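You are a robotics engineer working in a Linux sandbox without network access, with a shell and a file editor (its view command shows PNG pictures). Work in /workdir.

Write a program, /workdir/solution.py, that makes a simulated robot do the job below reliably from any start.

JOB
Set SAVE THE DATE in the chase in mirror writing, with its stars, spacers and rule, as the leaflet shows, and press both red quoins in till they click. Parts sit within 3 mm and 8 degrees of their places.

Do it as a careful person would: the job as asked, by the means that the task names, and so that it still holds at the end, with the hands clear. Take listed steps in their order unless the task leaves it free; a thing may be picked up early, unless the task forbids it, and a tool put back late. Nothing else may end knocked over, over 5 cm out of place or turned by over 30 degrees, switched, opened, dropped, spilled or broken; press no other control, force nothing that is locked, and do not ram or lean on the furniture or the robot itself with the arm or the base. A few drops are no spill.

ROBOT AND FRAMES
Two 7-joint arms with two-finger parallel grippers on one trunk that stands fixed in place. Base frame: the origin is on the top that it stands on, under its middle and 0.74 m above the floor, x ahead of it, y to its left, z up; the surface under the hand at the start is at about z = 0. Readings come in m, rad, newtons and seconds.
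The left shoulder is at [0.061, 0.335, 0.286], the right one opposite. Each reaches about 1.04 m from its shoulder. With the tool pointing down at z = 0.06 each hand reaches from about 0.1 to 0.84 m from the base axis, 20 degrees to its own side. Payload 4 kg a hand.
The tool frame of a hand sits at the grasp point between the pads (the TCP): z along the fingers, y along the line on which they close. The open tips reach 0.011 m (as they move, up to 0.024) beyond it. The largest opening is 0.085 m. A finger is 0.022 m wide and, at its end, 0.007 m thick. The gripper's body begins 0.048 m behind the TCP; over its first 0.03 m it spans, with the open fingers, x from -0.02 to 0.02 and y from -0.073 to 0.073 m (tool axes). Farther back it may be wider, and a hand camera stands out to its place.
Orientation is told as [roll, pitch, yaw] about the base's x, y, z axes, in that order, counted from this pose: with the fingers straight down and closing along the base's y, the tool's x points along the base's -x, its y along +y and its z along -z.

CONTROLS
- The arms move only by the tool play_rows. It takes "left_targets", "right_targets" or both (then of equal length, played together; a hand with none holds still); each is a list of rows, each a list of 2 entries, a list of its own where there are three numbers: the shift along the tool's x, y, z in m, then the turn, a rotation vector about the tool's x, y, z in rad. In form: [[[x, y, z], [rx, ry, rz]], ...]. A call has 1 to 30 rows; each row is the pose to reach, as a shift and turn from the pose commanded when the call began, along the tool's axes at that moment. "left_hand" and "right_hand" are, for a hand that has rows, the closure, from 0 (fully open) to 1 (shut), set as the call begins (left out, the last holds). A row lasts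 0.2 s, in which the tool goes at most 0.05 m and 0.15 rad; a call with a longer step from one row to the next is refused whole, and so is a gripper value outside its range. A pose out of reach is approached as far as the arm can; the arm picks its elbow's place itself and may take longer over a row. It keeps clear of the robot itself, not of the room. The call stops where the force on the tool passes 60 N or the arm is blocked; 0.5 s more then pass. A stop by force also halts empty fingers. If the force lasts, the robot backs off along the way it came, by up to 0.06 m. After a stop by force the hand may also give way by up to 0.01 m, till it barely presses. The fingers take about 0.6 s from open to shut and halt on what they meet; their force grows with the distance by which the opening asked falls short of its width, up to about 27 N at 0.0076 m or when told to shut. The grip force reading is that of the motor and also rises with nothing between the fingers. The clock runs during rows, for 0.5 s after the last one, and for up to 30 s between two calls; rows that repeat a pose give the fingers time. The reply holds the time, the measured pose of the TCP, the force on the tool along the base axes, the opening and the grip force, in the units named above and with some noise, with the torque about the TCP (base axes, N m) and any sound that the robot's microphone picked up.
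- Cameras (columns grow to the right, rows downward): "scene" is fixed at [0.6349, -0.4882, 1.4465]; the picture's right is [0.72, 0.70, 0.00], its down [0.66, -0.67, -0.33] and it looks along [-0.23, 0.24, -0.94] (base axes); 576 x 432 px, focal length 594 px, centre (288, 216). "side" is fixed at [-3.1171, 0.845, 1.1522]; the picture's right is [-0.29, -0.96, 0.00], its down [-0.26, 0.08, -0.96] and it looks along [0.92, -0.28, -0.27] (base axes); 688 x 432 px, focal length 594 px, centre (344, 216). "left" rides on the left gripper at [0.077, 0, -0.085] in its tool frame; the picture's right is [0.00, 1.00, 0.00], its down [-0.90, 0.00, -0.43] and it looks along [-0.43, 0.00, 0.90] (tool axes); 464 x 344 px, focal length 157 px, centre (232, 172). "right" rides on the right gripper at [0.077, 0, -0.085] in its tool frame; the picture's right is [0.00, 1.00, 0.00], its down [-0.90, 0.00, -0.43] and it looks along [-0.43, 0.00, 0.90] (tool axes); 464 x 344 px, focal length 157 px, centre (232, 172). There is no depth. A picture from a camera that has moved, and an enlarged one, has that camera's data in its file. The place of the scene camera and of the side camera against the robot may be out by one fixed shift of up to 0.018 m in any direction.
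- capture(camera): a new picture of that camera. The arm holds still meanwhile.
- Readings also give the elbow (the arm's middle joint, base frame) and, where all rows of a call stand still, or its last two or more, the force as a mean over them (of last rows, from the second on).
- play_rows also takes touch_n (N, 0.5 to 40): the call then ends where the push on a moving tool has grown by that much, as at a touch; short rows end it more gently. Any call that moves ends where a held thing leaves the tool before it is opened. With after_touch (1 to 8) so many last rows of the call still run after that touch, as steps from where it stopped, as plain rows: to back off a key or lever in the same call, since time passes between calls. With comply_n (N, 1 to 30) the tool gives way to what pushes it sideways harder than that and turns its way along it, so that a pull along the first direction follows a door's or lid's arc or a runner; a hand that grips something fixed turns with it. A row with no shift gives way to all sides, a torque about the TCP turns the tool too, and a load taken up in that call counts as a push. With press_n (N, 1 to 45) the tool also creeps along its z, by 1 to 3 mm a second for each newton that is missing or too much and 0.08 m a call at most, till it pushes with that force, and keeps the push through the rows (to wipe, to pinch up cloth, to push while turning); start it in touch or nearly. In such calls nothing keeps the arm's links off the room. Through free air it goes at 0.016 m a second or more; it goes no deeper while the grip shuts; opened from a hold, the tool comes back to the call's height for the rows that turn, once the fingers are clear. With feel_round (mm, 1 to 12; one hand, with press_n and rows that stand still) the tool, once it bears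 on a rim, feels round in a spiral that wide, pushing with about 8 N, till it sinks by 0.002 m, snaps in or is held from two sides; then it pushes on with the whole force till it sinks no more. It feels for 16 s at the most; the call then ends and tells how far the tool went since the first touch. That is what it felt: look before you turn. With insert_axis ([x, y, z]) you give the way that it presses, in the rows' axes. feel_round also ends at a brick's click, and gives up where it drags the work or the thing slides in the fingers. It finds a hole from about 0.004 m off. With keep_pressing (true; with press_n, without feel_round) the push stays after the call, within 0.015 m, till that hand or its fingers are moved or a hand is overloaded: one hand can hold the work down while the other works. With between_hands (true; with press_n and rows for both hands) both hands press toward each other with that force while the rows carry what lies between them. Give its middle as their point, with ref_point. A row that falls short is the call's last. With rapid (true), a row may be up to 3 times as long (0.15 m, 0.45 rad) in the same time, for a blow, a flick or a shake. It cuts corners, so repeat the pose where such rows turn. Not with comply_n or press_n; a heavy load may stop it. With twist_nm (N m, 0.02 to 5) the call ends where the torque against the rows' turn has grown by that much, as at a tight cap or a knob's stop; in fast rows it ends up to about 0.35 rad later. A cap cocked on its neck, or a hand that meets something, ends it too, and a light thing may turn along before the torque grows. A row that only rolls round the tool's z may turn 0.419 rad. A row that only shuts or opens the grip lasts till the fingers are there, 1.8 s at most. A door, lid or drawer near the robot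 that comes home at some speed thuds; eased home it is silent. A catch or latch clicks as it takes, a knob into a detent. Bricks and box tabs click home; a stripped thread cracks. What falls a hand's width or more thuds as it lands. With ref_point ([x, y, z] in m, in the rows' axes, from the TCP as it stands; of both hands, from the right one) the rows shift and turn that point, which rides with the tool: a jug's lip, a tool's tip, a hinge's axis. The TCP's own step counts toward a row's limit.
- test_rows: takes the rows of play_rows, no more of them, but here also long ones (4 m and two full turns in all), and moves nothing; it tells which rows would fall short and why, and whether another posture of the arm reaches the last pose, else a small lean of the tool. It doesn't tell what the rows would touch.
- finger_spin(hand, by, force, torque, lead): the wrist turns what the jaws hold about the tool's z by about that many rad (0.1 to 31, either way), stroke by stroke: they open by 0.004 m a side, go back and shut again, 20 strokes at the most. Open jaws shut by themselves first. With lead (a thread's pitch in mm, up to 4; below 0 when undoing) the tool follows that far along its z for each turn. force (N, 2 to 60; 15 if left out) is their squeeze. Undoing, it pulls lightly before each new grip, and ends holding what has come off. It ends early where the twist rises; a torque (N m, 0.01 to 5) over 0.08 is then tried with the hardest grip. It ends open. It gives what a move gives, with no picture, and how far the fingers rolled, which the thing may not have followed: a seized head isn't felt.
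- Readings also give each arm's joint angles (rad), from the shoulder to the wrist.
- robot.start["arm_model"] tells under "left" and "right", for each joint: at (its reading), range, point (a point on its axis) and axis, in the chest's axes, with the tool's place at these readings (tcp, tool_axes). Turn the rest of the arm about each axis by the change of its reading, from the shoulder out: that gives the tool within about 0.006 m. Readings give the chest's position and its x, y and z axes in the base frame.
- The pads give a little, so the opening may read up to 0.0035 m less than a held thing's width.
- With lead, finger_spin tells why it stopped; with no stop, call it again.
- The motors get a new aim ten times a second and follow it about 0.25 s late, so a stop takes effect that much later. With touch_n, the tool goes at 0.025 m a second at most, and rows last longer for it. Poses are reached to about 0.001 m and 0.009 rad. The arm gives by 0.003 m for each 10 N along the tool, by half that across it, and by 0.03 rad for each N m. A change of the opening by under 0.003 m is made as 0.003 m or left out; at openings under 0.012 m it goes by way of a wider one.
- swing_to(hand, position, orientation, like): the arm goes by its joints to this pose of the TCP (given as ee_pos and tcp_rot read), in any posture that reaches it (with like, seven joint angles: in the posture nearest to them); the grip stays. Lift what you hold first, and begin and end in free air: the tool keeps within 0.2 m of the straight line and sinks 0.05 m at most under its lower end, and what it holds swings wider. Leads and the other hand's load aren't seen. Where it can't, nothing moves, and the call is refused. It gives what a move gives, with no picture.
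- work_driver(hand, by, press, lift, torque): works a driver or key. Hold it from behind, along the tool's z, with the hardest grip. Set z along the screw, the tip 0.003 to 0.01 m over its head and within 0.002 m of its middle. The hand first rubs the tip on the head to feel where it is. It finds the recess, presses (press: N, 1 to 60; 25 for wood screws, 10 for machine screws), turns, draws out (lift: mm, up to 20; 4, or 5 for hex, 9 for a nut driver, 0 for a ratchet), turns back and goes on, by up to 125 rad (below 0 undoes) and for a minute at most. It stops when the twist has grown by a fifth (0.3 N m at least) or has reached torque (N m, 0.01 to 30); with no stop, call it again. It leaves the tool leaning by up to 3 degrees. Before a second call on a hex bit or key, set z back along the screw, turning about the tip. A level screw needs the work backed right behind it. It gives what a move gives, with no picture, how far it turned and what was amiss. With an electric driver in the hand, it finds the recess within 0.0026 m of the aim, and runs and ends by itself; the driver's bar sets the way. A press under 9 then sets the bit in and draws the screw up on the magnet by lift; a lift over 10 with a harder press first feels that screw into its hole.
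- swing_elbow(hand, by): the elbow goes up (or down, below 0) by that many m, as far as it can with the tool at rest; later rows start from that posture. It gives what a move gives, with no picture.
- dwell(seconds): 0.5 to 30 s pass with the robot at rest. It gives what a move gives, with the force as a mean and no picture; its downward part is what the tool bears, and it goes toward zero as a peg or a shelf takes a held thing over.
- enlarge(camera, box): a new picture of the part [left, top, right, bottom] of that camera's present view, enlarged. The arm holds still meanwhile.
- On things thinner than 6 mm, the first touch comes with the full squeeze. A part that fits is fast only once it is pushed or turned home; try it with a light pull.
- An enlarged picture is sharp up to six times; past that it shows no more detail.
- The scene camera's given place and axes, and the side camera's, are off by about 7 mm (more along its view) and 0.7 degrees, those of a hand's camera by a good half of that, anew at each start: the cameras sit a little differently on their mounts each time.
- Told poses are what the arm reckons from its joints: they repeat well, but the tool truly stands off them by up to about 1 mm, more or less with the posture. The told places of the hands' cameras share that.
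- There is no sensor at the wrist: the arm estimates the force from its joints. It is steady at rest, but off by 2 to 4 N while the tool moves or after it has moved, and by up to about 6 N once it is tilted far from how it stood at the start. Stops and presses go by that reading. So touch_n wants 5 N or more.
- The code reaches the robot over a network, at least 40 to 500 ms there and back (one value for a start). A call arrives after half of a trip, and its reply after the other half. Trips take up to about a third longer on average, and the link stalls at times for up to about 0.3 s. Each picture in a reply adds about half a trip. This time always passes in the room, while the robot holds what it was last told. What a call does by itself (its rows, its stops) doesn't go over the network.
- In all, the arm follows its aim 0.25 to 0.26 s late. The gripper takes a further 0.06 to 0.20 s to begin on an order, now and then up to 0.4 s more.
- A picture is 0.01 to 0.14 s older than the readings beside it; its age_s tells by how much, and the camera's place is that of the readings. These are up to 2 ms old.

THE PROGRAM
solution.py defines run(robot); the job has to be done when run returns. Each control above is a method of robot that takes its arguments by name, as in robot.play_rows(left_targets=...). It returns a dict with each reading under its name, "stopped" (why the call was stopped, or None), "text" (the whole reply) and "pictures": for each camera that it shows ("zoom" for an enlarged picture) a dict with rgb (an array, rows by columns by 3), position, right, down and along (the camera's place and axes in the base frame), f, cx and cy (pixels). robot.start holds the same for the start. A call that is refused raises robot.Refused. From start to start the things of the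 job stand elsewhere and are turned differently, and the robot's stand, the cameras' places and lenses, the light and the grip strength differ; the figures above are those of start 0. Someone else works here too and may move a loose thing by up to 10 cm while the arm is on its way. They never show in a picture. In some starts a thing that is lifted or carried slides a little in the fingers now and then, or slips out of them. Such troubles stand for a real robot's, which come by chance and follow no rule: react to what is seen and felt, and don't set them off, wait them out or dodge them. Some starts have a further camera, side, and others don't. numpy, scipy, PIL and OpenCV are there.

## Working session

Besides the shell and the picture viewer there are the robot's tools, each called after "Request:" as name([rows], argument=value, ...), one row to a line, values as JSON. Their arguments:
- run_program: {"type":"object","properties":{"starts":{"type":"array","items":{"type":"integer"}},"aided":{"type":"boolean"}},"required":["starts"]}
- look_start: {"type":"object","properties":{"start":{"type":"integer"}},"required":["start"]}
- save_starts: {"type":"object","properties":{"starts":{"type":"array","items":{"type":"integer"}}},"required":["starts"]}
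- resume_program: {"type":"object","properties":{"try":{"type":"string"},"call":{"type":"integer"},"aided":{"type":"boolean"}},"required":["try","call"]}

Start 0 reads:
clock: 0.0
left_ee_pos: [0.4513, 0.0897, 0.2433]
left_tcp_rot: [0.0, -0.002, 0.0]
left_wrist_force: [0.0, 0.0, 0.0]
left_moment: [0.0, 0.0, 0.0]
left_grip_width: 0.0851
left_finger_force: 0.0
left_joint angles: [0.237, 0.456, -0.469, 1.536, 0.216, 1.199, 2.4]
left_elbow: [0.239, 0.293, 0.6651]
right_ee_pos: [0.3548, -0.291, 0.3493]
right_tcp_rot: [-0.002, 0.0, 0.002]
right_wrist_force: [0.0, 0.0, 0.0]
right_moment: [0.0, 0.0, 0.0]
right_grip_width: 0.0851
right_finger_force: 0.0
right_joint angles: [1.943, -0.548, 1.164, 1.78, 0.499, 1.597, 2.316]
right_elbow: [0.147, -0.5259, 0.648]
chest position: [0.0, 0.0001, 0.2859]
chest axes: [[1.0, 0.0004, 0.0], [-0.0004, 1.0, 0.0], [0.0, 0.0, 1.0]]
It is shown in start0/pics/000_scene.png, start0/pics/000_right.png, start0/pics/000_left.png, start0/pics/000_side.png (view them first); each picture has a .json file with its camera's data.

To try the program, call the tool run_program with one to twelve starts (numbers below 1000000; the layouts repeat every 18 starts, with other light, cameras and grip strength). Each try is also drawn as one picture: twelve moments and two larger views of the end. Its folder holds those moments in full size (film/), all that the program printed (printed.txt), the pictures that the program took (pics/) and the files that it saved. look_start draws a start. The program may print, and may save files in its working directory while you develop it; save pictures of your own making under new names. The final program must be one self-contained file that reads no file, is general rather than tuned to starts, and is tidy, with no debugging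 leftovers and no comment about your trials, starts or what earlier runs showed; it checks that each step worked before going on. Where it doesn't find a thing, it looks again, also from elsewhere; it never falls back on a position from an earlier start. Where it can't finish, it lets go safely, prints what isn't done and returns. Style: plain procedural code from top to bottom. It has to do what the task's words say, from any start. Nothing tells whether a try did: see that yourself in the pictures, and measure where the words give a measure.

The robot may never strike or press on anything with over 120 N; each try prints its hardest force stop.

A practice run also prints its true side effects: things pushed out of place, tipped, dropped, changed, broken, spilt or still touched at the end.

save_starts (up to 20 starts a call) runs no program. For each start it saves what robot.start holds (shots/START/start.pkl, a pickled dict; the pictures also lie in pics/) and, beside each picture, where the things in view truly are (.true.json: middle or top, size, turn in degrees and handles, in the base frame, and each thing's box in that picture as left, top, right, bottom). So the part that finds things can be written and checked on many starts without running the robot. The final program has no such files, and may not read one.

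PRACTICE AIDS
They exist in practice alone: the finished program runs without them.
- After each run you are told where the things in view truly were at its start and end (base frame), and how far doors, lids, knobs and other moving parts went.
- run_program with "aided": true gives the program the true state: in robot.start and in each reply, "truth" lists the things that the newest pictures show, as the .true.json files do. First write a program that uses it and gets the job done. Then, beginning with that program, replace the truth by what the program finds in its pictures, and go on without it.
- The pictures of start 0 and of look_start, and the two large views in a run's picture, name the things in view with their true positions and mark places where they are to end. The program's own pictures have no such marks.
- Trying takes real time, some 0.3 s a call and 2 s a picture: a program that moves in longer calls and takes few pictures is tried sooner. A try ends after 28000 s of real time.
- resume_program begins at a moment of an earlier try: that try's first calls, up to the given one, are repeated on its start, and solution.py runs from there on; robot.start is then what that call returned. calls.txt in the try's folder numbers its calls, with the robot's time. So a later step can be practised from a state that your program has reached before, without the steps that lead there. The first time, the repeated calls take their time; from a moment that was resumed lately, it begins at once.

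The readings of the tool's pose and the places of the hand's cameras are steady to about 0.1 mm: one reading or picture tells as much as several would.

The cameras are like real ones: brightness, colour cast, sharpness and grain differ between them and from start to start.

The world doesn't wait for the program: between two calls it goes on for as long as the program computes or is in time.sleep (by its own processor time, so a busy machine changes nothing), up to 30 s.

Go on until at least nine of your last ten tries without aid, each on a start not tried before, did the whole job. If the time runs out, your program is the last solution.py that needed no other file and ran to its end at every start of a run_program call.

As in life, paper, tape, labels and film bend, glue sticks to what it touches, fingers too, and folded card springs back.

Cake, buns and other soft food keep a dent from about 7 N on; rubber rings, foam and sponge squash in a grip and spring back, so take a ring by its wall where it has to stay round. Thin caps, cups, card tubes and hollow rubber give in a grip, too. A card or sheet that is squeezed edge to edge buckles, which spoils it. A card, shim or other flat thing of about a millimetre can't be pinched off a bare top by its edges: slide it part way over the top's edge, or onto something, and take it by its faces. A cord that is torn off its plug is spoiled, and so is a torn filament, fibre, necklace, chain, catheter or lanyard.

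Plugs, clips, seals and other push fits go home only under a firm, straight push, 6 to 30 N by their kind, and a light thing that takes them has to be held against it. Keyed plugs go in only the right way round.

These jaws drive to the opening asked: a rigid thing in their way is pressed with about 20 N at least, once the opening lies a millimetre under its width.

```bash
cd /workdir; ls -laR . | head -60; nproc; free -g; python3 -c "import numpy, scipy, cv2, PIL; print(numpy.__version__, scipy.__version__, cv2.__version__, PIL.__version__)"
```

```text
.:
total 16
drwxr-xr-x  4 agent agent 4096 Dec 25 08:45 .
drwxr-xr-x 22 root  root  4096 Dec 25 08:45 ..
drwxr-xr-x  2 agent agent 4096 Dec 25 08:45 pics
drwxr-xr-x  3 agent agent 4096 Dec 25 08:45 start0

./pics:
total 8
drwxr-xr-x 2 agent agent 4096 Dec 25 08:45 .
drwxr-xr-x 4 agent agent 4096 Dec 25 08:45 ..

./start0:
total 12
drwxr-xr-x 3 agent agent 4096 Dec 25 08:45 .
drwxr-xr-x 4 agent agent 4096 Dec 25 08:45 ..
drwxr-xr-x 2 agent agent 4096 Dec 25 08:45 pics

./start0/pics:
total 1172
drwxr-xr-x 2 agent agent   4096 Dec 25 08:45 .
drwxr-xr-x 3 agent agent   4096 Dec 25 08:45 ..
-rw-r--r-- 1 agent agent    197 Jan  1  1970 000_left.json
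-rw-r--r-- 1 agent agent 207732 Jan  1  1970 000_left.png
-rw-r--r-- 1 agent agent    198 Jan  1  1970 000_right.json
-rw-r--r-- 1 agent agent 241554 Jan  1  1970 000_right.png
-rw-r--r-- 1 agent agent    197 Jan  1  1970 000_scene.json
-rw-r--r-- 1 agent agent 330621 Jan  1  1970 000_scene.png
-rw-r--r-- 1 agent agent    198 Jan  1  1970 000_side.json
-rw-r--r-- 1 agent agent 392097 Jan  1  1970 000_side.png
2
               total        used        free      shared  buff/cache   available
Mem:               3           0           3           0           0           3
Swap:              0           0           0
2.3.5 1.16.1 4.12.0 12.3.0
```

View /workdir/start0/pics/000_scene.png

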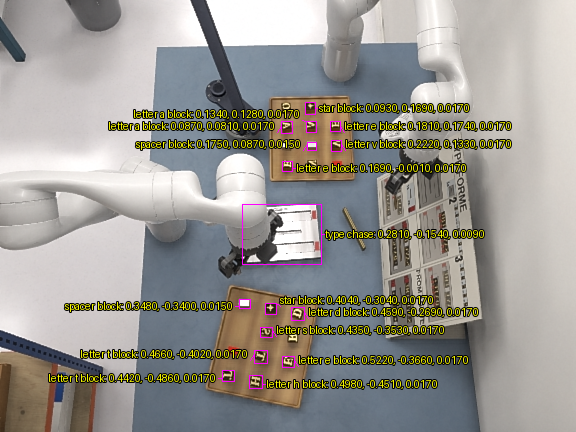

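View /workdir/start0/pics/000_right.png

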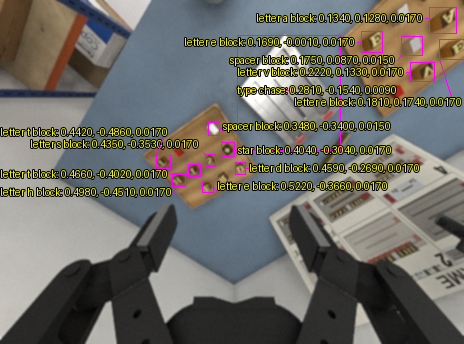

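View /workdir/start0/pics/000_left.png

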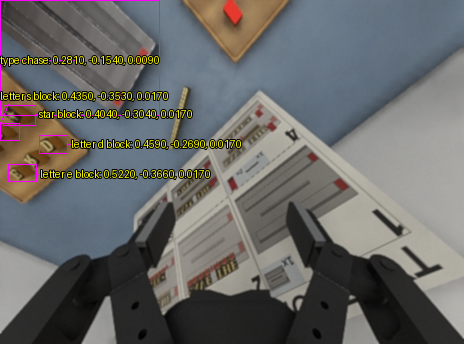

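View /workdir/start0/pics/000_side.png

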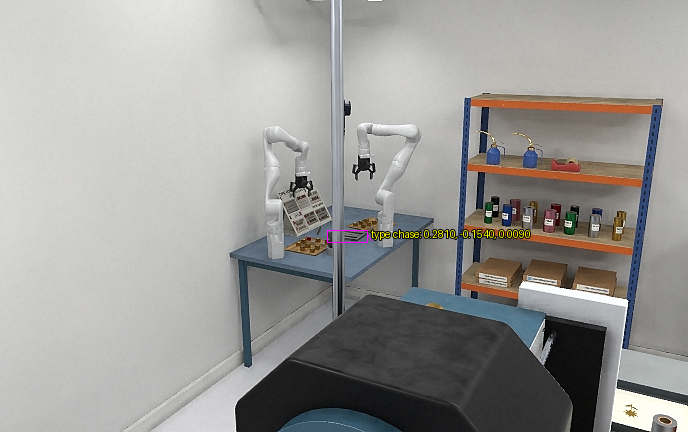

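Request:
save_starts(starts=[0,1,2,3,4,5,6,7,8,9,10,11,12,13,14,15,16,17])

```text
shots/0: start.pkl, pics/000_scene.true.json, pics/000_right.true.json, pics/000_left.true.json, pics/000_side.true.json
shots/1: start.pkl, pics/000_scene.true.json, pics/000_right.true.json, pics/000_left.true.json, pics/000_side.true.json
shots/2: start.pkl, pics/000_scene.true.json, pics/000_right.true.json, pics/000_left.true.json, pics/000_side.true.json
shots/3: start.pkl, pics/000_scene.true.json, pics/000_right.true.json, pics/000_left.true.json, pics/000_side.true.json
shots/4: start.pkl, pics/000_scene.true.json, pics/000_right.true.json, pics/000_left.true.json, pics/000_side.true.json
shots/5: start.pkl, pics/000_scene.true.json, pics/000_right.true.json, pics/000_left.true.json, pics/000_side.true.json
shots/6: start.pkl, pics/000_scene.true.json, pics/000_right.true.json, pics/000_left.true.json, pics/000_side.true.json
shots/7: start.pkl, pics/000_scene.true.json, pics/000_right.true.json, pics/000_left.true.json, pics/000_side.true.json
shots/8: start.pkl, pics/000_scene.true.json, pics/000_right.true.json, pics/000_left.true.json, pics/000_side.true.json
shots/9: start.pkl, pics/000_scene.true.json, pics/000_right.true.json, pics/000_left.true.json, pics/000_side.true.json
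shots/10: start.pkl, pics/000_scene.true.json, pics/000_right.true.json, pics/000_left.true.json, pics/000_side.true.json
shots/11: start.pkl, pics/000_scene.true.json, pics/000_right.true.json, pics/000_left.true.json, pics/000_side.true.json
shots/12: start.pkl, pics/000_scene.true.json, pics/000_right.true.json, pics/000_left.true.json, pics/000_side.true.json
shots/13: start.pkl, pics/000_scene.true.json, pics/000_right.true.json, pics/000_left.true.json, pics/000_side.true.json
shots/14: start.pkl, pics/000_scene.true.json, pics/000_right.true.json, pics/000_left.true.json, pics/000_side.true.json
shots/15: start.pkl, pics/000_scene.true.json, pics/000_right.true.json, pics/000_left.true.json, pics/000_side.true.json
shots/16: start.pkl, pics/000_scene.true.json, pics/000_right.true.json, pics/000_left.true.json, pics/000_side.true.json
shots/17: start.pkl, pics/000_scene.true.json, pics/000_right.true.json, pics/000_left.true.json, pics/000_side.true.json
```

```bash
cd /workdir; cat start0/pics/*.json; ls -R shots | head -40
```

```text
{"position": [0.3747, 0.0895, 0.3278], "right": [-0.0015, 1.0, -0.0012], "down": [0.9016, 0.0019, 0.4326], "along": [0.4326, -0.0005, -0.9016], "f": 157.4, "cx": 232.0, "cy": 172.0, "age_s": 0.118}{"position": [0.2782, -0.2907, 0.4339], "right": [-0.0037, 1.0, -0.0022], "down": [0.9028, 0.0043, 0.4301], "along": [0.4301, -0.0003, -0.9028], "f": 157.4, "cx": 232.0, "cy": 172.0, "age_s": 0.109}{"position": [0.6349, -0.4882, 1.4465], "right": [0.7152, 0.699, 0.0], "down": [0.6589, -0.6742, -0.3336], "along": [-0.2332, 0.2386, -0.9427], "f": 593.5, "cx": 288.0, "cy": 216.0, "age_s": 0.106}{"position": [-3.1171, 0.845, 1.1522], "right": [-0.2867, -0.958, 0.0], "down": [-0.2609, 0.0781, -0.9622], "along": [0.9218, -0.2759, -0.2723], "f":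 593.5, "cx": 344.0, "cy": 216.0, "age_s": 0.097}shots:
0
1
10
11
12
13
14
15
16
17
2
3
4
5
6
7
8
9

shots/0:
pics
start.pkl

shots/0/pics:
000_left.json
000_left.png
000_left.true.json
000_right.json
000_right.png
000_right.true.json
000_scene.json
000_scene.png
000_scene.true.json
000_side.json
000_side.png
000_side.true.json

shots/1:
pics
```

```bash
cd /workdir; cat shots/0/pics/000_scene.true.json; echo; python3 -c "
import pickle
d=pickle.load(open('shots/0/start.pkl','rb'))
for k,v in d.items():
    if k=='pictures':
        for c,p in v.items(): print(c,{a:(b.shape if hasattr(b,'shape') and b.size>10 else b) for a,b in p.items()})
    else: print(k,repr(v))
"
```

```text
{"time_s": 0.0, "things": [{"name": "type chase", "centre": [0.281, -0.154, 0.009], "size": [0.21, 0.144, 0.018], "yaw": -132.0, "tilt": 0, "foot_top_z": [0.0, 0.018], "box": [242, 204, 321, 264]}, {"name": "letter s block", "centre": [0.435, -0.353, 0.017], "size": [0.016, 0.025, 0.023], "yaw": -58.0, "tilt": 0, "foot_top_z": [0.005, 0.028], "box": [260, 327, 272, 337]}, {"name": "letter a block", "centre": [0.087, 0.081, 0.017], "size": [0.023, 0.025, 0.023], "yaw": -38.0, "tilt": 0, "foot_top_z": [0.005, 0.028], "box": [281, 121, 292, 133]}, {"name": "letter v block", "centre": [0.222, 0.133, 0.017], "size": [0.023, 0.025, 0.023], "yaw": -48.0, "tilt": 0, "foot_top_z": [0.005, 0.028], "box": [331, 140, 341, 151]}, {"name": "letter e block", "centre": [0.181, 0.174, 0.017], "size": [0.02, 0.025, 0.023], "yaw": -44.0, "tilt": 0, "foot_top_z": [0.005, 0.028], "box": [330, 121, 340, 131]}, {"name": "spacer block", "centre": [0.348, -0.34, 0.015], "size": [0.016, 0.025, 0.02], "yaw": -48.0, "tilt": 0, "foot_top_z": [0.005, 0.026], "box": [239, 299, 250, 308]}, {"name": "letter t block", "centre":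 [0.466, -0.402, 0.017], "size": [0.021, 0.025, 0.023], "yaw": -63.0, "tilt": 0, "foot_top_z": [0.005, 0.028], "box": [254, 350, 267, 363]}, {"name": "letter h block", "centre": [0.498, -0.451, 0.017], "size": [0.024, 0.025, 0.023], "yaw": -57.0, "tilt": 0, "foot_top_z": [0.005, 0.028], "box": [249, 375, 262, 388]}, {"name": "letter e block", "centre": [0.522, -0.366, 0.017], "size": [0.02, 0.025, 0.023], "yaw": -58.0, "tilt": 0, "foot_top_z": [0.005, 0.028], "box": [282, 356, 294, 367]}, {"name": "spacer block", "centre": [0.175, 0.087, 0.015], "size": [0.016, 0.025, 0.02], "yaw": -46.0, "tilt": 0, "foot_top_z": [0.005, 0.026], "box": [307, 142, 316, 150]}, {"name": "star block", "centre": [0.093, 0.169, 0.017], "size": [0.023, 0.025, 0.023], "yaw": -40.0, "tilt": 0, "foot_top_z": [0.005, 0.028], "box": [305, 102, 315, 114]}, {"name": "letter d block", "centre": [0.459, -0.269, 0.017], "size": [0.021, 0.025, 0.023], "yaw": -66.0, "tilt": 0, "foot_top_z": [0.005, 0.028], "box": [291, 307, 304, 320]}, {"name": "letter a block", "centre": [0.134, 0.128, 0.017], "size": [0.023, 0.025, 0.023], "yaw": -51.0, "tilt": 0, "foot_top_z": [0.005, 0.028], "box": [306, 121, 316, 132]}, {"name": "letter t block", "centre": [0.442, -0.486, 0.017], "size": [0.021, 0.025, 0.023], "yaw": -51.0, "tilt": 0, "foot_top_z": [0.005, 0.028], "box": [222, 370, 234, 381]}, {"name": "letter e block", "centre": [0.169, -0.001, 0.017], "size": [0.02, 0.025, 0.023], "yaw": -51.0, "tilt": 0, "foot_top_z": [0.005, 0.028], "box": [282, 161, 292, 171]}, {"name": "star block", "centre": [0.404, -0.304, 0.017], "size": [0.023, 0.025, 0.023], "yaw": -49.0, "tilt": 0, "foot_top_z": [0.005, 0.028], "box": [265, 303, 276, 314]}]}
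stopped None
text 'clock: 0.0\nleft_ee_pos: [0.4513, 0.0897, 0.2433]\nleft_tcp_rot: [0.0, -0.002, 0.0]\nleft_wrist_force: [0.0, 0.0, 0.0]\nleft_moment: [0.0, 0.0, 0.0]\nleft_grip_width: 0.0851\nleft_finger_force: 0.0\nleft_joint angles: [0.237, 0.456, -0.469, 1.536, 0.216, 1.199, 2.4]\nleft_elbow: [0.239, 0.293, 0.6651]\nright_ee_pos: [0.3548, -0.291, 0.3493]\nright_tcp_rot: [-0.002, 0.0, 0.002]\nright_wrist_force: [0.0, 0.0, 0.0]\nright_moment: [0.0, 0.0, 0.0]\nright_grip_width: 0.0851\nright_finger_force: 0.0\nright_joint angles: [1.943, -0.548, 1.164, 1.78, 0.499, 1.597, 2.316]\nright_elbow: [0.147, -0.5259, 0.648]\nchest position: [0.0, 0.0001, 0.2859]\nchest axes: [[1.0, 0.0004, 0.0], [-0.0004, 1.0, 0.0], [0.0, 0.0, 1.0]]'
clock 0.0
left_ee_pos [0.4513, 0.0897, 0.2433]
left_tcp_rot [0.0, -0.002, 0.0]
left_wrist_force [0.0, 0.0, 0.0]
left_moment [0.0, 0.0, 0.0]
left_grip_width 0.0851
left_finger_force 0.0
left_joint angles [0.237, 0.456, -0.469, 1.536, 0.216, 1.199, 2.4]
left_elbow [0.239, 0.293, 0.6651]
right_ee_pos [0.3548, -0.291, 0.3493]
right_tcp_rot [-0.002, 0.0, 0.002]
right_wrist_force [0.0, 0.0, 0.0]
right_moment [0.0, 0.0, 0.0]
right_grip_width 0.0851
right_finger_force 0.0
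right_joint angles [1.943, -0.548, 1.164, 1.78, 0.499, 1.597, 2.316]
right_elbow [0.147, -0.5259, 0.648]
chest position [0.0, 0.0001, 0.2859]
chest axes [[1.0, 0.0004, 0.0], [-0.0004, 1.0, 0.0], [0.0, 0.0, 1.0]]
scene {'position': array([ 0.6349, -0.4882,  1.4465]), 'right': array([0.7152, 0.699 , 0.    ]), 'down': array([ 0.6589, -0.6742, -0.3336]), 'along': array([-0.2332,  0.2386, -0.9427]), 'f': 593.5, 'cx': 288.0, 'cy': 216.0, 'age_s': 0.106, 'rgb': (432, 576, 3)}
right {'position': array([ 0.2782, -0.2907,  0.4339]), 'right': array([-0.0037,  1.    , -0.0022]), 'down': array([0.9028, 0.0043, 0.4301]), 'along': array([ 4.301e-01, -3.000e-04, -9.028e-01]), 'f': 157.4, 'cx': 232.0, 'cy': 172.0, 'age_s': 0.109, 'rgb': (344, 464, 3)}
left {'position': array([0.3747, 0.0895, 0.3278]), 'right': array([-0.0015,  1.    , -0.0012]), 'down': array([0.9016, 0.0019, 0.4326]), 'along': array([ 4.326e-01, -5.000e-04, -9.016e-01]), 'f': 157.4, 'cx': 232.0, 'cy': 172.0, 'age_s': 0.118, 'rgb': (344, 464, 3)}
side {'position': array([-3.1171,  0.845 ,  1.1522]), 'right': array([-0.2867, -0.958 ,  0.    ]), 'down': array([-0.2609,  0.0781, -0.9622]), 'along': array([ 0.9218, -0.2759, -0.2723]), 'f': 593.5, 'cx': 344.0, 'cy': 216.0, 'age_s': 0.097, 'rgb': (432, 688, 3)}
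arm_model {'left': {'at': [0.23684, 0.45553, -0.4688, 1.53589, 0.21555, 1.19991, 2.3993], 'range': [[-3.05433, 3.05433], [-2.19911, 2.19911], [-3.05433, 3.05433], [0.03491, 2.53073], [-3.05433, 3.05433], [-2.04204, 2.04204], [-3.05433, 3.05433]], 'point': [[0.06, 0.33, -0.1283], [0.0613, 0.3352, 0.0], [0.1527, 0.3197, 0.189], [0.2388, 0.2931, 0.3792], [0.3782, 0.1567, 0.3052], [0.4509, 0.0898, 0.267], [0.4511, 0.0896, 0.0995]], 'axis': [[0.0, 0.0, -1.0], [0.2347, 0.9721, 0.0], [0.4276, -0.1033, 0.898], [0.6038, 0.772, -0.1988], [0.6873, -0.6304, -0.3608], [0.6762, 0.7367, 0.0008], [0.0018, -0.0006, -1.0]], 'slides': [False, False, False, False, False, False, False], 'tcp': [0.4514, 0.0895, -0.0425], 'tool_axes': [[-1.0, 0.0004, -0.0018], [0.0004, 1.0, -0.0006], [0.0018, -0.0006, -1.0]]}, 'right': {'at': [1.94342, -0.54751, 1.16379, 1.77971, 0.49899, 1.5968, 2.3164], 'range': [[-3.05433, 3.05433], [-2.19911, 2.19911], [-3.05433, 3.05433], [0.03491, 2.53073], [-3.05433, 3.05433], [-2.04204, 2.04204], [-3.05433, 3.05433]], 'point': [[0.06, -0.33, -0.1283], [0.065, -0.328, 0.0], [0.1108, -0.4277, 0.1797], [0.1465, -0.526, 0.3623], [0.2835, -0.3689, 0.3705], [0.355, -0.2909, 0.3731], [0.3548, -0.291, 0.2057]], 'axis': [[0.0, 0.0, 1.0], [-0.9314, -0.364, 0.0], [-0.1895, 0.4848, -0.8538], [-0.6542, 0.5862, 0.478], [-0.677, -0.7355, -0.0246], [-0.7358, 0.6772, -0.0004], [0.0007, 0.0014, 1.0]], 'slides': [False, False, False, False, False, False, False], 'tcp': [0.3547, -0.2912, 0.0636], 'tool_axes': [[-1.0, -0.0016, 0.0007], [-0.0016, 1.0, -0.0014], [-0.0007, -0.0014, -1.0]]}}
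```

```bash
cd /workdir; mkdir -p v; python3 -c "
from PIL import Image
for g in range(3):
    W=Image.new('RGB',(576*3,432*2))
    for i in range(6):
        W.paste(Image.open(f'shots/{g*6+i}/pics/000_scene.png'),(576*(i%3),432*(i//3)))
    W.save(f'v/scenes{g}.png')
"
```

```text
(no output)
```

View /workdir/v/scenes0.png

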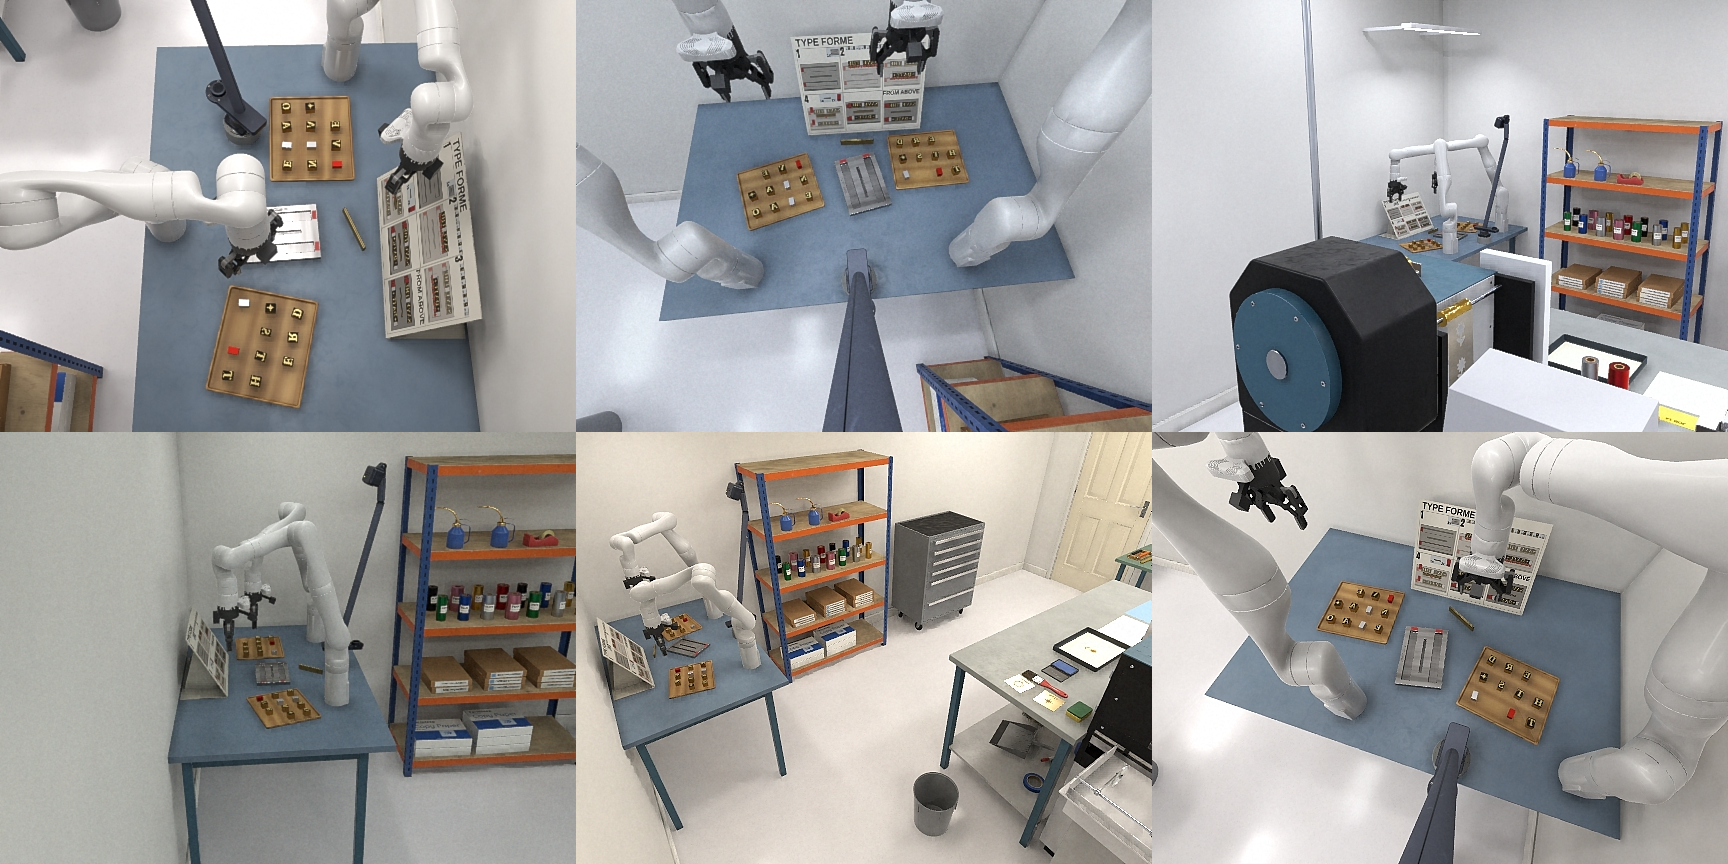

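View /workdir/v/scenes1.png

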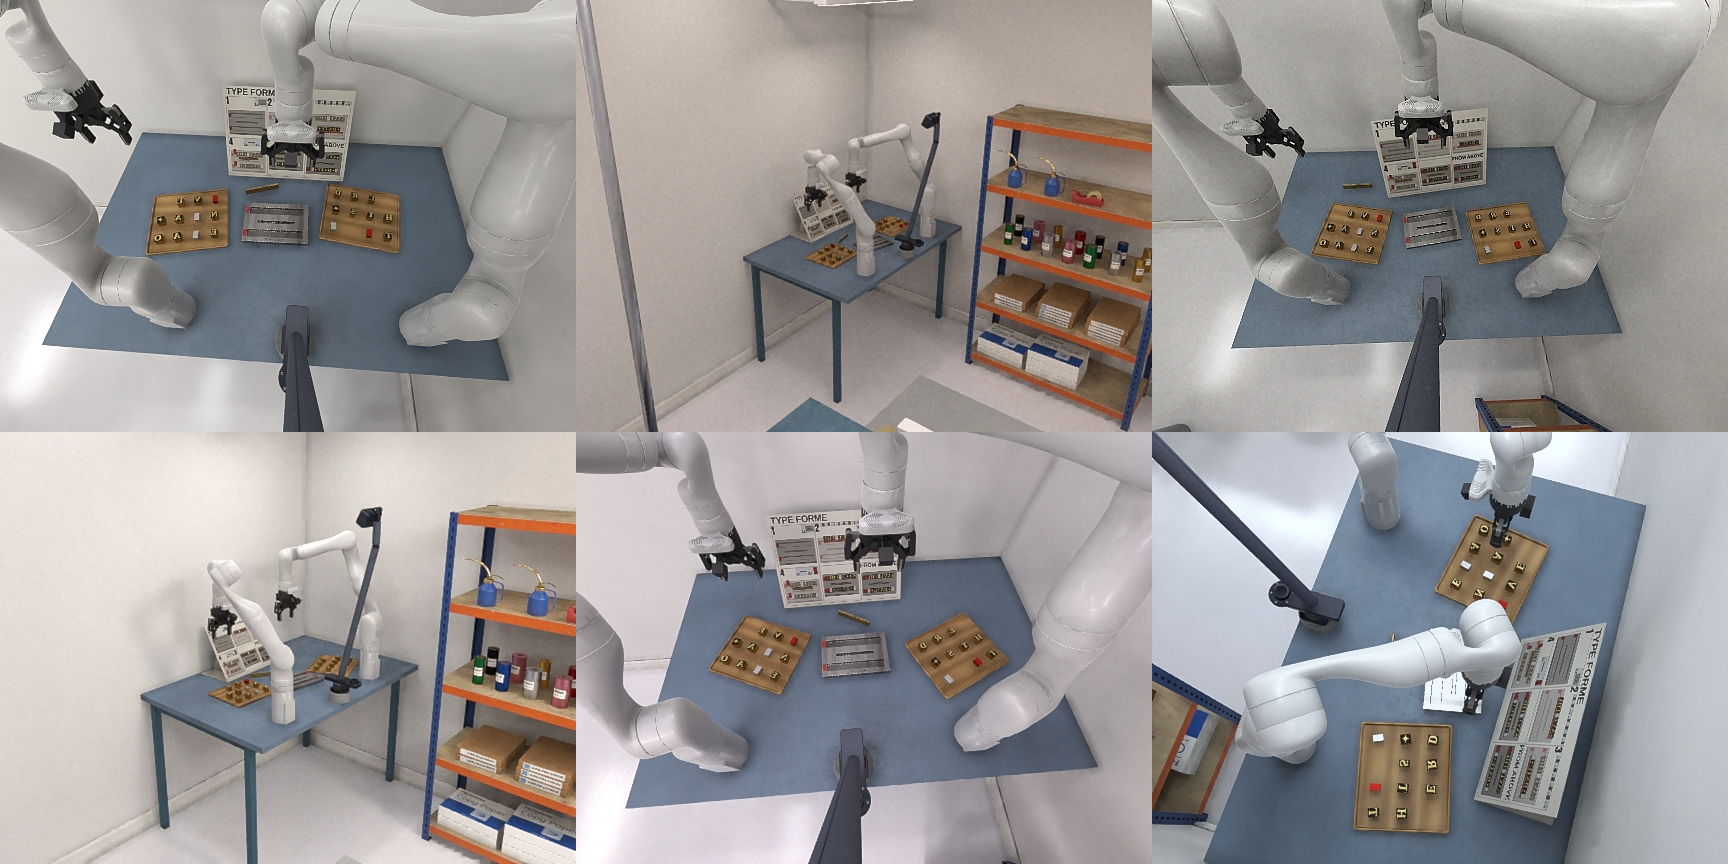

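View /workdir/v/scenes2.png

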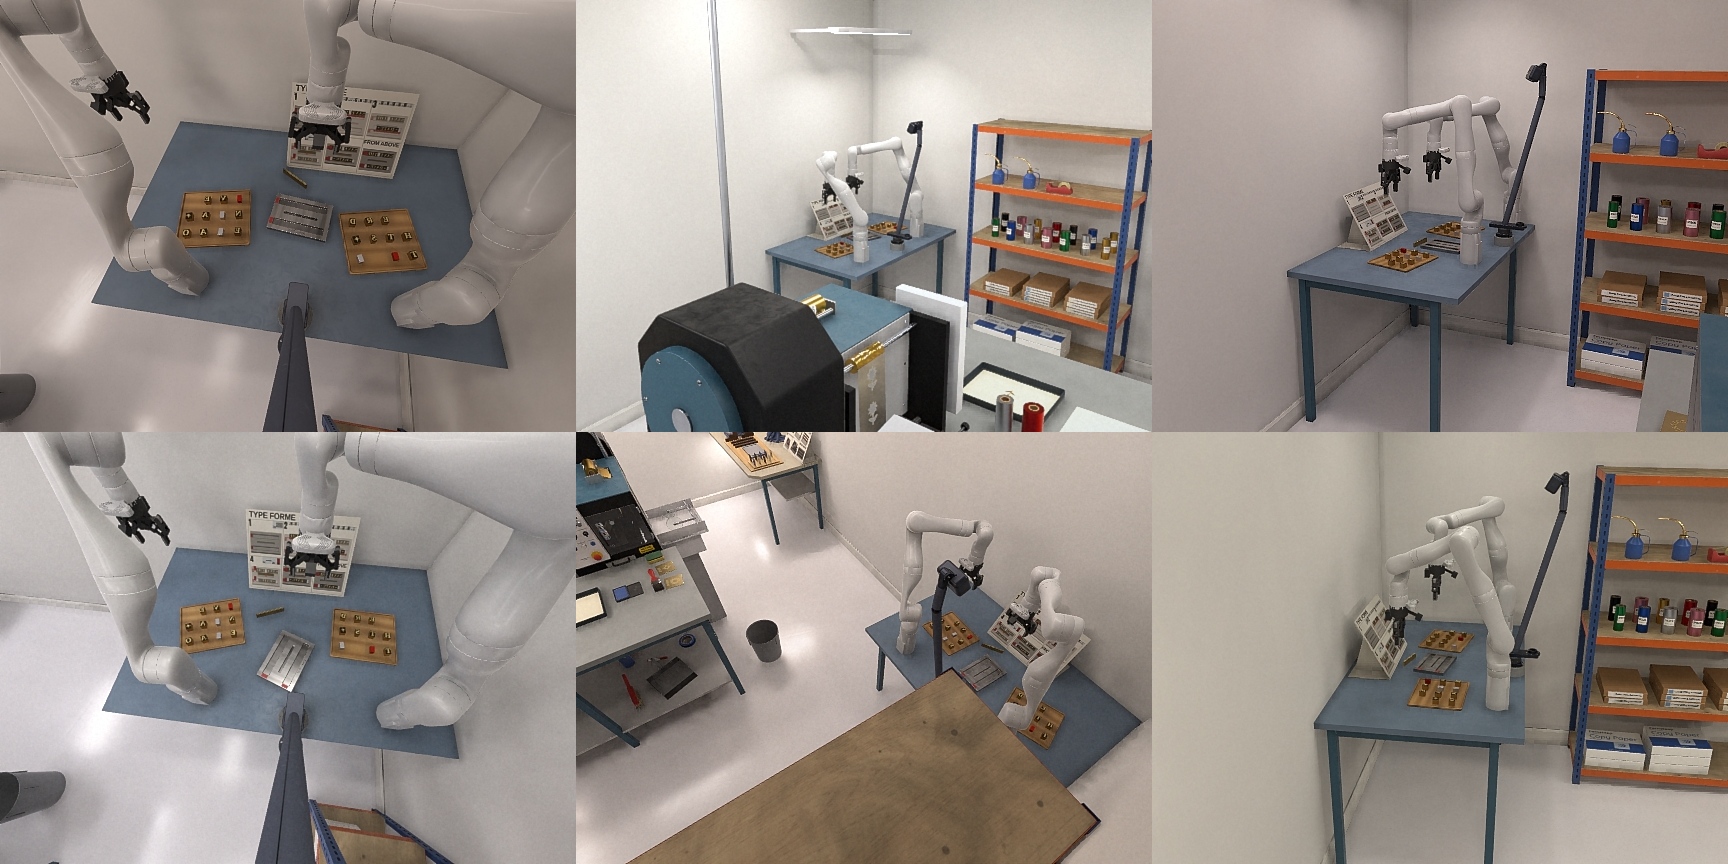

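```bash
cd /workdir; python3 -c "
import json,pickle,glob
for s in range(18):
    d=pickle.load(open(f'shots/{s}/start.pkl','rb'))
    T={}
    for f in glob.glob(f'shots/{s}/pics/*.true.json'):
        for t in json.load(open(f))['things']:
            T[(t['name'],tuple(t['centre']))]=t
    ch=[t for t in T.values() if 'chase' in t['name']]
    print(s,'L',d['left_ee_pos'],d['left_tcp_rot'],'R',d['right_ee_pos'],d['right_tcp_rot'],[(c['centre'],c['yaw']) for c in ch],len(T),list(d['pictures']), round(d['pictures']['left']['f']),d['pictures']['left']['rgb'].shape, d['chest position'])
    print('   ',set(t['name'] for t in T.values())-{'type chase','spacer block','star block'}-{f'letter {c} block' for c in 'savethd'})
"
cat > solution.py <<'E'
import numpy as np
def run(robot):
    r=robot.enlarge(camera='scene',box=[205,25,365,145])
    print(r['text'])
    for b in ([215,30,290,86],[280,30,355,86],[215,80,290,136],[280,80,355,136],[250,145,346,217],[155,145,255,230],[305,120,401,192]):
        r=robot.enlarge(camera='scene',box=b)
    print({k:v for k,v in r['pictures']['zoom'].items() if k!='rgb'}, r['pictures']['zoom']['rgb'].shape)
    print(robot.start['truth'])
E
```

```text
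0 L [0.4513, 0.0897, 0.2433] [0.0, -0.002, 0.0] R [0.3548, -0.291, 0.3493] [-0.002, 0.0, 0.002] [([0.281, -0.154, 0.009], -132.0)] 16 ['scene', 'right', 'left', 'side'] 157 (344, 464, 3) [0.0, 0.0001, 0.2859]
    set()
1 L [0.4055, 0.2178, 0.3328] [-0.002, -0.004, 0.002] R [0.4366, -0.1437, 0.3435] [0.0, 0.0, 0.002] [([0.327, -0.04, 0.009], -169.0)] 16 ['scene', 'right', 'left', 'side'] 157 (344, 464, 3) [-0.0, 0.0001, 0.2858]
    set()
2 L [0.4503, 0.4127, 0.3169] [0.0, -0.002, 0.0] R [0.3753, 0.02, 0.3241] [0.0, 0.0, 0.0] [([0.274, 0.022, 0.009], -173.0)] 16 ['scene', 'right', 'left', 'side'] 157 (344, 464, 3) [0.0002, 0.0, 0.286]
    set()
3 L [0.4701, 0.4909, 0.3355] [0.0, 0.0, 0.0] R [0.3741, 0.0355, 0.2393] [0.0, 0.0, 0.0] [([0.303, 0.065, 0.009], -90.0)] 16 ['scene', 'right', 'left', 'side'] 157 (344, 464, 3) [-0.0, 0.0001, 0.2859]
    set()
4 L [0.4549, 0.2967, 0.2442] [0.0, -0.002, -0.002] R [0.4529, -0.0787, 0.3492] [0.0, 0.0, 0.0] [([0.311, -0.033, 0.009], -55.0)] 16 ['scene', 'right', 'left', 'side'] 157 (344, 464, 3) [-0.0002, 0.0, 0.2858]
    set()
5 L [0.3735, 0.5538, 0.3501] [0.0, 0.0, 0.0] R [0.3735, 0.0428, 0.2525] [0.0, 0.0, 0.0] [([0.269, 0.174, 0.009], -169.0)] 16 ['scene', 'right', 'left', 'side'] 157 (344, 464, 3) [-0.0001, -0.0001, 0.2857]
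    set()
6 L [0.3951, 0.4861, 0.3162] [0.0, 0.0, 0.0] R [0.3746, 0.0336, 0.2872] [0.0, 0.0, 0.0] [([0.352, 0.082, 0.009], -89.0)] 16 ['scene', 'right', 'left', 'side'] 157 (344, 464, 3) [-0.0, 0.0001, 0.2858]
    set()
7 L [0.427, 0.3365, 0.304] [0.0, -0.002, 0.0] R [0.4553, -0.0649, 0.2705] [0.0, -0.002, -0.004] [([0.234, 0.015, 0.009], -105.0)] 16 ['scene', 'right', 'left', 'side'] 157 (344, 464, 3) [0.0002, 0.0, 0.286]
    set()
8 L [0.4364, 0.4501, 0.2616] [0.0, 0.0, 0.0] R [0.3761, 0.0069, 0.3488] [0.002, 0.001, 0.0] [([0.284, 0.002, 0.009], -82.0)] 16 ['scene', 'right', 'left', 'side'] 157 (344, 464, 3) [0.0001, 0.0, 0.2857]
    set()
9 L [0.4418, 0.3164, 0.2969] [0.0, -0.002, 0.0] R [0.4426, -0.1246, 0.2849] [0.0, 0.0, 0.0] [([0.273, -0.028, 0.009], 81.0)] 16 ['scene', 'right', 'left', 'side'] 157 (344, 464, 3) [-0.0001, -0.0001, 0.2857]
    set()
10 L [0.4731, 0.268, 0.2422] [0.0, -0.002, 0.0] R [0.3659, -0.0877, 0.3491] [0.0, 0.0, 0.0] [([0.332, -0.022, 0.009], -89.0)] 16 ['scene', 'right', 'left', 'side'] 157 (344, 464, 3) [0.0, -0.0001, 0.2859]
    set()
11 L [0.3955, 0.2345, 0.2897] [0.0, 0.0, 0.0] R [0.442, -0.1273, 0.3027] [0.0, 0.0, 0.0] [([0.377, -0.039, 0.009], -78.0)] 16 ['scene', 'right', 'left', 'side'] 157 (344, 464, 3) [0.0, -0.0001, 0.2858]
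    set()
12 L [0.4756, 0.583, 0.2501] [0.0, 0.0, 0.0] R [0.3759, -0.0021, 0.3116] [0.0, 0.0, 0.0] [([0.328, 0.023, 0.009], -97.0)] 16 ['scene', 'right', 'left', 'side'] 157 (344, 464, 3) [0.0001, -0.0001, 0.2857]
    set()
13 L [0.3923, 0.2402, 0.3223] [0.0, 0.0, 0.0] R [0.4527, -0.0789, 0.3032] [0.0, 0.0, 0.0] [([0.319, -0.039, 0.009], -106.0)] 16 ['scene', 'right', 'left', 'side'] 157 (344, 464, 3) [0.0001, -0.0001, 0.2856]
    set()
14 L [0.3953, 0.4612, 0.3258] [0.0, 0.0, 0.0] R [0.3752, 0.0261, 0.3108] [0.0, 0.0, -0.002] [([0.242, 0.181, 0.009], -5.0)] 16 ['scene', 'right', 'left', 'side'] 157 (344, 464, 3) [-0.0, 0.0003, 0.2858]
    set()
15 L [0.5108, 0.5525, 0.2465] [0.0, -0.002, 0.0] R [0.376, 0.0004, 0.3017] [0.0, -0.004, 0.0] [([0.216, 0.05, 0.009], -20.0)] 16 ['scene', 'right', 'left', 'side'] 157 (344, 464, 3) [0.0, 0.0001, 0.2856]
    set()
16 L [0.4311, 0.3315, 0.2983] [-0.002, -0.002, 0.0] R [0.3738, -0.04, 0.3325] [-0.002, 0.0, 0.0] [([0.294, -0.024, 0.009], -1.0)] 16 ['scene', 'right', 'left', 'side'] 157 (344, 464, 3) [-0.0001, -0.0001, 0.2858]
    set()
17 L [0.4697, 0.2732, 0.2424] [0.0, 0.0, 0.0] R [0.3667, -0.0839, 0.3264] [0.0, 0.0, 0.0] [([0.361, -0.03, 0.009], -101.0)] 16 ['scene', 'right', 'left', 'side'] 157 (344, 464, 3) [-0.0, 0.0, 0.2857]
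    set()
```

Request:
look_start(start=1)

```text
clock: 0.0
left_ee_pos: [0.4055, 0.2178, 0.3328]
left_tcp_rot: [-0.002, -0.004, 0.002]
left_wrist_force: [0.0, 0.0, 0.0]
left_moment: [0.0, 0.0, 0.0]
left_grip_width: 0.0851
left_finger_force: 0.1
left_joint angles: [-0.674, 0.489, -1.501, 1.609, 0.49, 1.501, 2.286]
left_elbow: [0.2029, 0.4591, 0.66]
right_ee_pos: [0.4366, -0.1437, 0.3435]
right_tcp_rot: [0.0, 0.0, 0.002]
right_wrist_force: [0.0, 0.0, 0.0]
right_moment: [0.0, 0.0, 0.0]
right_grip_width: 0.0851
right_finger_force: 0.0
right_joint angles: [-0.03, 0.335, -0.696, 1.419, 0.213, 1.466, 2.482]
right_elbow: [0.1939, -0.3411, 0.6852]
chest position: [-0.0, 0.0001, 0.2858]
chest axes: [[1.0, -0.0002, 0.0], [0.0002, 1.0, 0.0], [0.0, 0.0, 1.0]]
head pan, tilt: [-0.106, 1.201]
pictures: runs/002_start1/pics/000_scene.png, runs/002_start1/pics/000_right.png, runs/002_start1/pics/000_left.png, runs/002_start1/pics/000_side.png
```

Request:
run_program(starts=[1], aided=true)

```text
start 1: the program ran to its end; ended at 1 s after 8 calls; force stops 0; side effects: none; picture: runs/003_start1/film.png
truly, at the start (base frame, m): type chase middle [0.327, -0.04, 0.009], turned -169.0 degrees; letter s block middle [0.404, -0.248, 0.017], turned -90.0 degrees; letter a block middle [0.26, 0.252, 0.017], turned -68.0 degrees; letter v block middle [0.402, 0.229, 0.017], turned -78.0 degrees; letter e block middle [0.387, 0.285, 0.017], turned -74.0 degrees; spacer block middle [0.337, -0.191, 0.015], turned -80.0 degrees; letter t block middle [0.404, -0.306, 0.017], turned -95.0 degrees; letter h block middle [0.405, -0.364, 0.017], turned -89.0 degrees; letter e block middle [0.47, -0.305, 0.017], turned -90.0 degrees; spacer block middle [0.338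, 0.213, 0.015], turned -76.0 degrees; star block middle [0.309, 0.325, 0.017], turned -71.0 degrees; letter d block middle [0.469, -0.189, 0.017], turned -98.0 degrees; letter a block middle [0.323, 0.269, 0.017], turned -81.0 degrees; letter t block middle [0.339, -0.365, 0.017], turned -83.0 degrees; letter e block middle [0.289, 0.14, 0.017], turned -82.0 degrees; star block middle [0.403, -0.19, 0.017], turned -81.0 degrees
truly, at the end (base frame, m): type chase middle [0.327, -0.04, 0.009], turned -169.0 degrees; letter s block middle [0.404, -0.248, 0.017], turned -90.0 degrees; letter a block middle [0.26, 0.252, 0.017], turned -68.0 degrees; letter v block middle [0.402, 0.229, 0.017], turned -78.0 degrees; letter e block middle [0.387, 0.285, 0.017], turned -74.0 degrees; spacer block middle [0.337, -0.191, 0.015], turned -80.0 degrees; letter t block middle [0.404, -0.306, 0.017], turned -95.0 degrees; letter h block middle [0.405, -0.364, 0.017], turned -89.0 degrees; letter e block middle [0.47, -0.305, 0.017], turned -90.0 degrees; spacer block middle [0.338, 0.213, 0.015], turned -76.0 degrees; star block middle [0.309, 0.325, 0.017], turned -71.0 degrees; letter d block middle [0.469, -0.189, 0.017], turned -98.0 degrees; letter a block middle [0.323, 0.269, 0.017], turned -81.0 degrees; letter t block middle [0.339, -0.365, 0.017], turned -83.0 degrees; letter e block middle [0.289, 0.14, 0.017], turned -82.0 degrees; star block middle [0.403, -0.19, 0.017], turned -81.0 degrees
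   ]), 'down': array([-0.9267,  0.0998, -0.3624]), 'along': array([ 0.3603, -0.0388, -0.932 ]), 'f': 1534.1, 'cx': -102.0, 'cy': 576.0, 'age_s': 0.051} (432, 576, 3)
[{'name': 'type chase', 'centre': [0.327, -0.04, 0.009], 'size': [0.21, 0.144, 0.018], 'yaw': -169.0, 'tilt': 0, 'foot_top_z': [0.0, 0.018]}, {'name': 'letter s block', 'centre': [0.404, -0.248, 0.017], 'size': [0.016, 0.025, 0.023], 'yaw': -90.0, 'tilt': 0, 'foot_top_z': [0.005, 0.028]}, {'name': 'letter a block', 'centre': [0.26, 0.252, 0.017], 'size': [0.023, 0.025, 0.023], 'yaw': -68.0, 'tilt': 0, 'foot_top_z': [0.005, 0.028]}, {'name': 'letter v block', 'centre': [0.402, 0.229, 0.017], 'size': [0.023, 0.025, 0.023], 'yaw': -78.0, 'tilt': 0, 'foot_top_z': [0.005, 0.028]}, {'name': 'letter e block', 'centre': [0.387, 0.285, 0.017], 'size': [0.02, 0.025, 0.023], 'yaw': -74.0, 'tilt': 0, 'foot_top_z': [0.005, 0.028]}, {'name': 'spacer block', 'centre': [0.337, -0.191, 0.015], 'size': [0.016, 0.025, 0.02], 'yaw': -80.0, 'tilt': 0, 'foot_top_z': [0.005, 0.026]}, {'name': 'letter t block', 'centre': [0.404, -0.306, 0.017], 'size': [0.021, 0.025, 0.023], 'yaw': -95.0, 'tilt': 0, 'foot_top_z': [0.005, 0.028]}, {'name': 'letter h block', 'centre': [0.405, -0.364, 0.017], 'size': [0.024, 0.025, 0.023], 'yaw': -89.0, 'tilt': 0, 'foot_top_z': [0.005, 0.028]}, {'name': 'letter e block', 'centre': [0.47, -0.305, 0.017], 'size': [0.02, 0.025, 0.023], 'yaw': -90.0, 'tilt': 0, 'foot_top_z': [0.005, 0.028]}, {'name': 'spacer block', 'centre': [0.338, 0.213, 0.015], 'size': [0.016, 0.025, 0.02], 'yaw': -76.0, 'tilt': 0, 'foot_top_z': [0.005, 0.026]}, {'name': 'star block', 'centre': [0.309, 0.325, 0.017], 'size': [0.023, 0.025, 0.023], 'yaw': -71.0, 'tilt': 0, 'foot_top_z': [0.005, 0.028]}, {'name': 'letter d block', 'centre':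 [0.469, -0.189, 0.017], 'size': [0.021, 0.025, 0.023], 'yaw': -98.0, 'tilt': 0, 'foot_top_z': [0.005, 0.028]}, {'name': 'letter a block', 'centre': [0.323, 0.269, 0.017], 'size': [0.023, 0.025, 0.023], 'yaw': -81.0, 'tilt': 0, 'foot_top_z': [0.005, 0.028]}, {'name': 'letter t block', 'centre': [0.339, -0.365, 0.017], 'size': [0.021, 0.025, 0.023], 'yaw': -83.0, 'tilt': 0, 'foot_top_z': [0.005, 0.028]}, {'name': 'letter e block', 'centre': [0.289, 0.14, 0.017], 'size': [0.02, 0.025, 0.023], 'yaw': -82.0, 'tilt': 0, 'foot_top_z': [0.005, 0.028]}, {'name': 'star block', 'centre': [0.403, -0.19, 0.017], 'size': [0.023, 0.025, 0.023], 'yaw': -81.0, 'tilt': 0, 'foot_top_z': [0.005, 0.028]}]
```

```bash
cd /workdir; ls -R runs/003_start1 | head -50; cat runs/003_start1/calls.txt; head -c 1500 runs/003_start1/printed.txt; python3 -c "
from PIL import Image
import glob
fs=sorted(glob.glob('runs/003_start1/pics/*zoom*.png'))
print(fs)
W=Image.new('RGB',(576*3,432*3))
for i,f in enumerate(fs): W.paste(Image.open(f),(576*(i%3),432*(i//3)))
W.save('v/a.png')"
```

```text
runs/003_start1:
calls.txt
film
film.png
pics
printed.txt
solution.py

runs/003_start1/film:
00_0s.png
01_0s.png
02_0s.png
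03_0s.png
04_0s.png
05_0s.png
06_1s.png
07_1s.png
08_1s.png
09_1s.png
10_1s.png
11_1s.png

runs/003_start1/pics:
000_left.json
000_left.png
000_right.json
000_right.png
000_scene.json
000_scene.png
000_side.json
000_side.png
001_zoom.json
001_zoom.png
002_zoom.json
002_zoom.png
003_zoom.json
003_zoom.png
004_zoom.json
004_zoom.png
005_zoom.json
005_zoom.png
006_zoom.json
006_zoom.png
007_zoom.json
007_zoom.png
008_zoom.json
008_zoom.png
1 0.1 s enlarge
2 0.2 s enlarge
3 0.3 s enlarge
4 0.4 s enlarge
5 0.5 s enlarge
6 0.7 s enlarge
7 0.8 s enlarge
8 0.9 s enlarge
3.60 times; it has an f, cx and cy of its own
{'position': array([-0.095 , -0.007 ,  0.7756]), 'right': array([-0.1071, -0.9943,  0.    ]), 'down': array([-0.9267,  0.0998, -0.3624]), 'along': array([ 0.3603, -0.0388, -0.932 ]), 'f': 1534.1, 'cx': -102.0, 'cy': 576.0, 'age_s': 0.051} (432, 576, 3)
[{'name': 'type chase', 'centre': [0.327, -0.04, 0.009], 'size': [0.21, 0.144, 0.018], 'yaw': -169.0, 'tilt': 0, 'foot_top_z': [0.0, 0.018]}, {'name': 'letter s block', 'centre': [0.404, -0.248, 0.017], 'size': [0.016, 0.025, 0.023], 'yaw': -90.0, 'tilt': 0, 'foot_top_z': [0.005, 0.028]}, {'name': 'letter a block', 'centre': [0.26, 0.252, 0.017], 'size': [0.023, 0.025, 0.023], 'yaw': -68.0, 'tilt': 0, 'foot_top_z': [0.005, 0.028]}, {'name': 'letter v block', 'centre': [0.402, 0.229, 0.017], 'size': [0.023, 0.025, 0.023], 'yaw': -78.0, 'tilt': 0, 'foot_top_z': [0.005, 0.028]}, {'name': 'letter e block', 'centre': [0.387, 0.285, 0.017], 'size': [0.02, 0.025, 0.023], 'yaw': -74.0, 'tilt': 0, 'foot_top_z': [0.005, 0.028]}, {'name': 'spacer block', 'centre': [0.337, -0.191, 0.015], 'size': [0.016, 0.025, 0.02], 'yaw': -80.0, 'tilt': 0, 'foot_top_z': [0.005, 0.026]}, {'name': 'letter t block', 'centre': [0.404, -0.306, 0.017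], 'size': [0.021, 0.025, 0.023], 'yaw': -95.0, 'tilt': 0, 'foot_top_z': [0.005, 0.028]}, {'name': 'letter h block', 'centre': [0.405, -0.364, 0.017], 'size': [0.024, 0.025, 0.023], 'yaw': -89.0, 'tilt': 0, 'foot_top_z': [0.005, 0.028]}, {'name': 'letter e block', 'cen['runs/003_start1/pics/001_zoom.png', 'runs/003_start1/pics/002_zoom.png', 'runs/003_start1/pics/003_zoom.png', 'runs/003_start1/pics/004_zoom.png', 'runs/003_start1/pics/005_zoom.png', 'runs/003_start1/pics/006_zoom.png', 'runs/003_start1/pics/007_zoom.png', 'runs/003_start1/pics/008_zoom.png']
```

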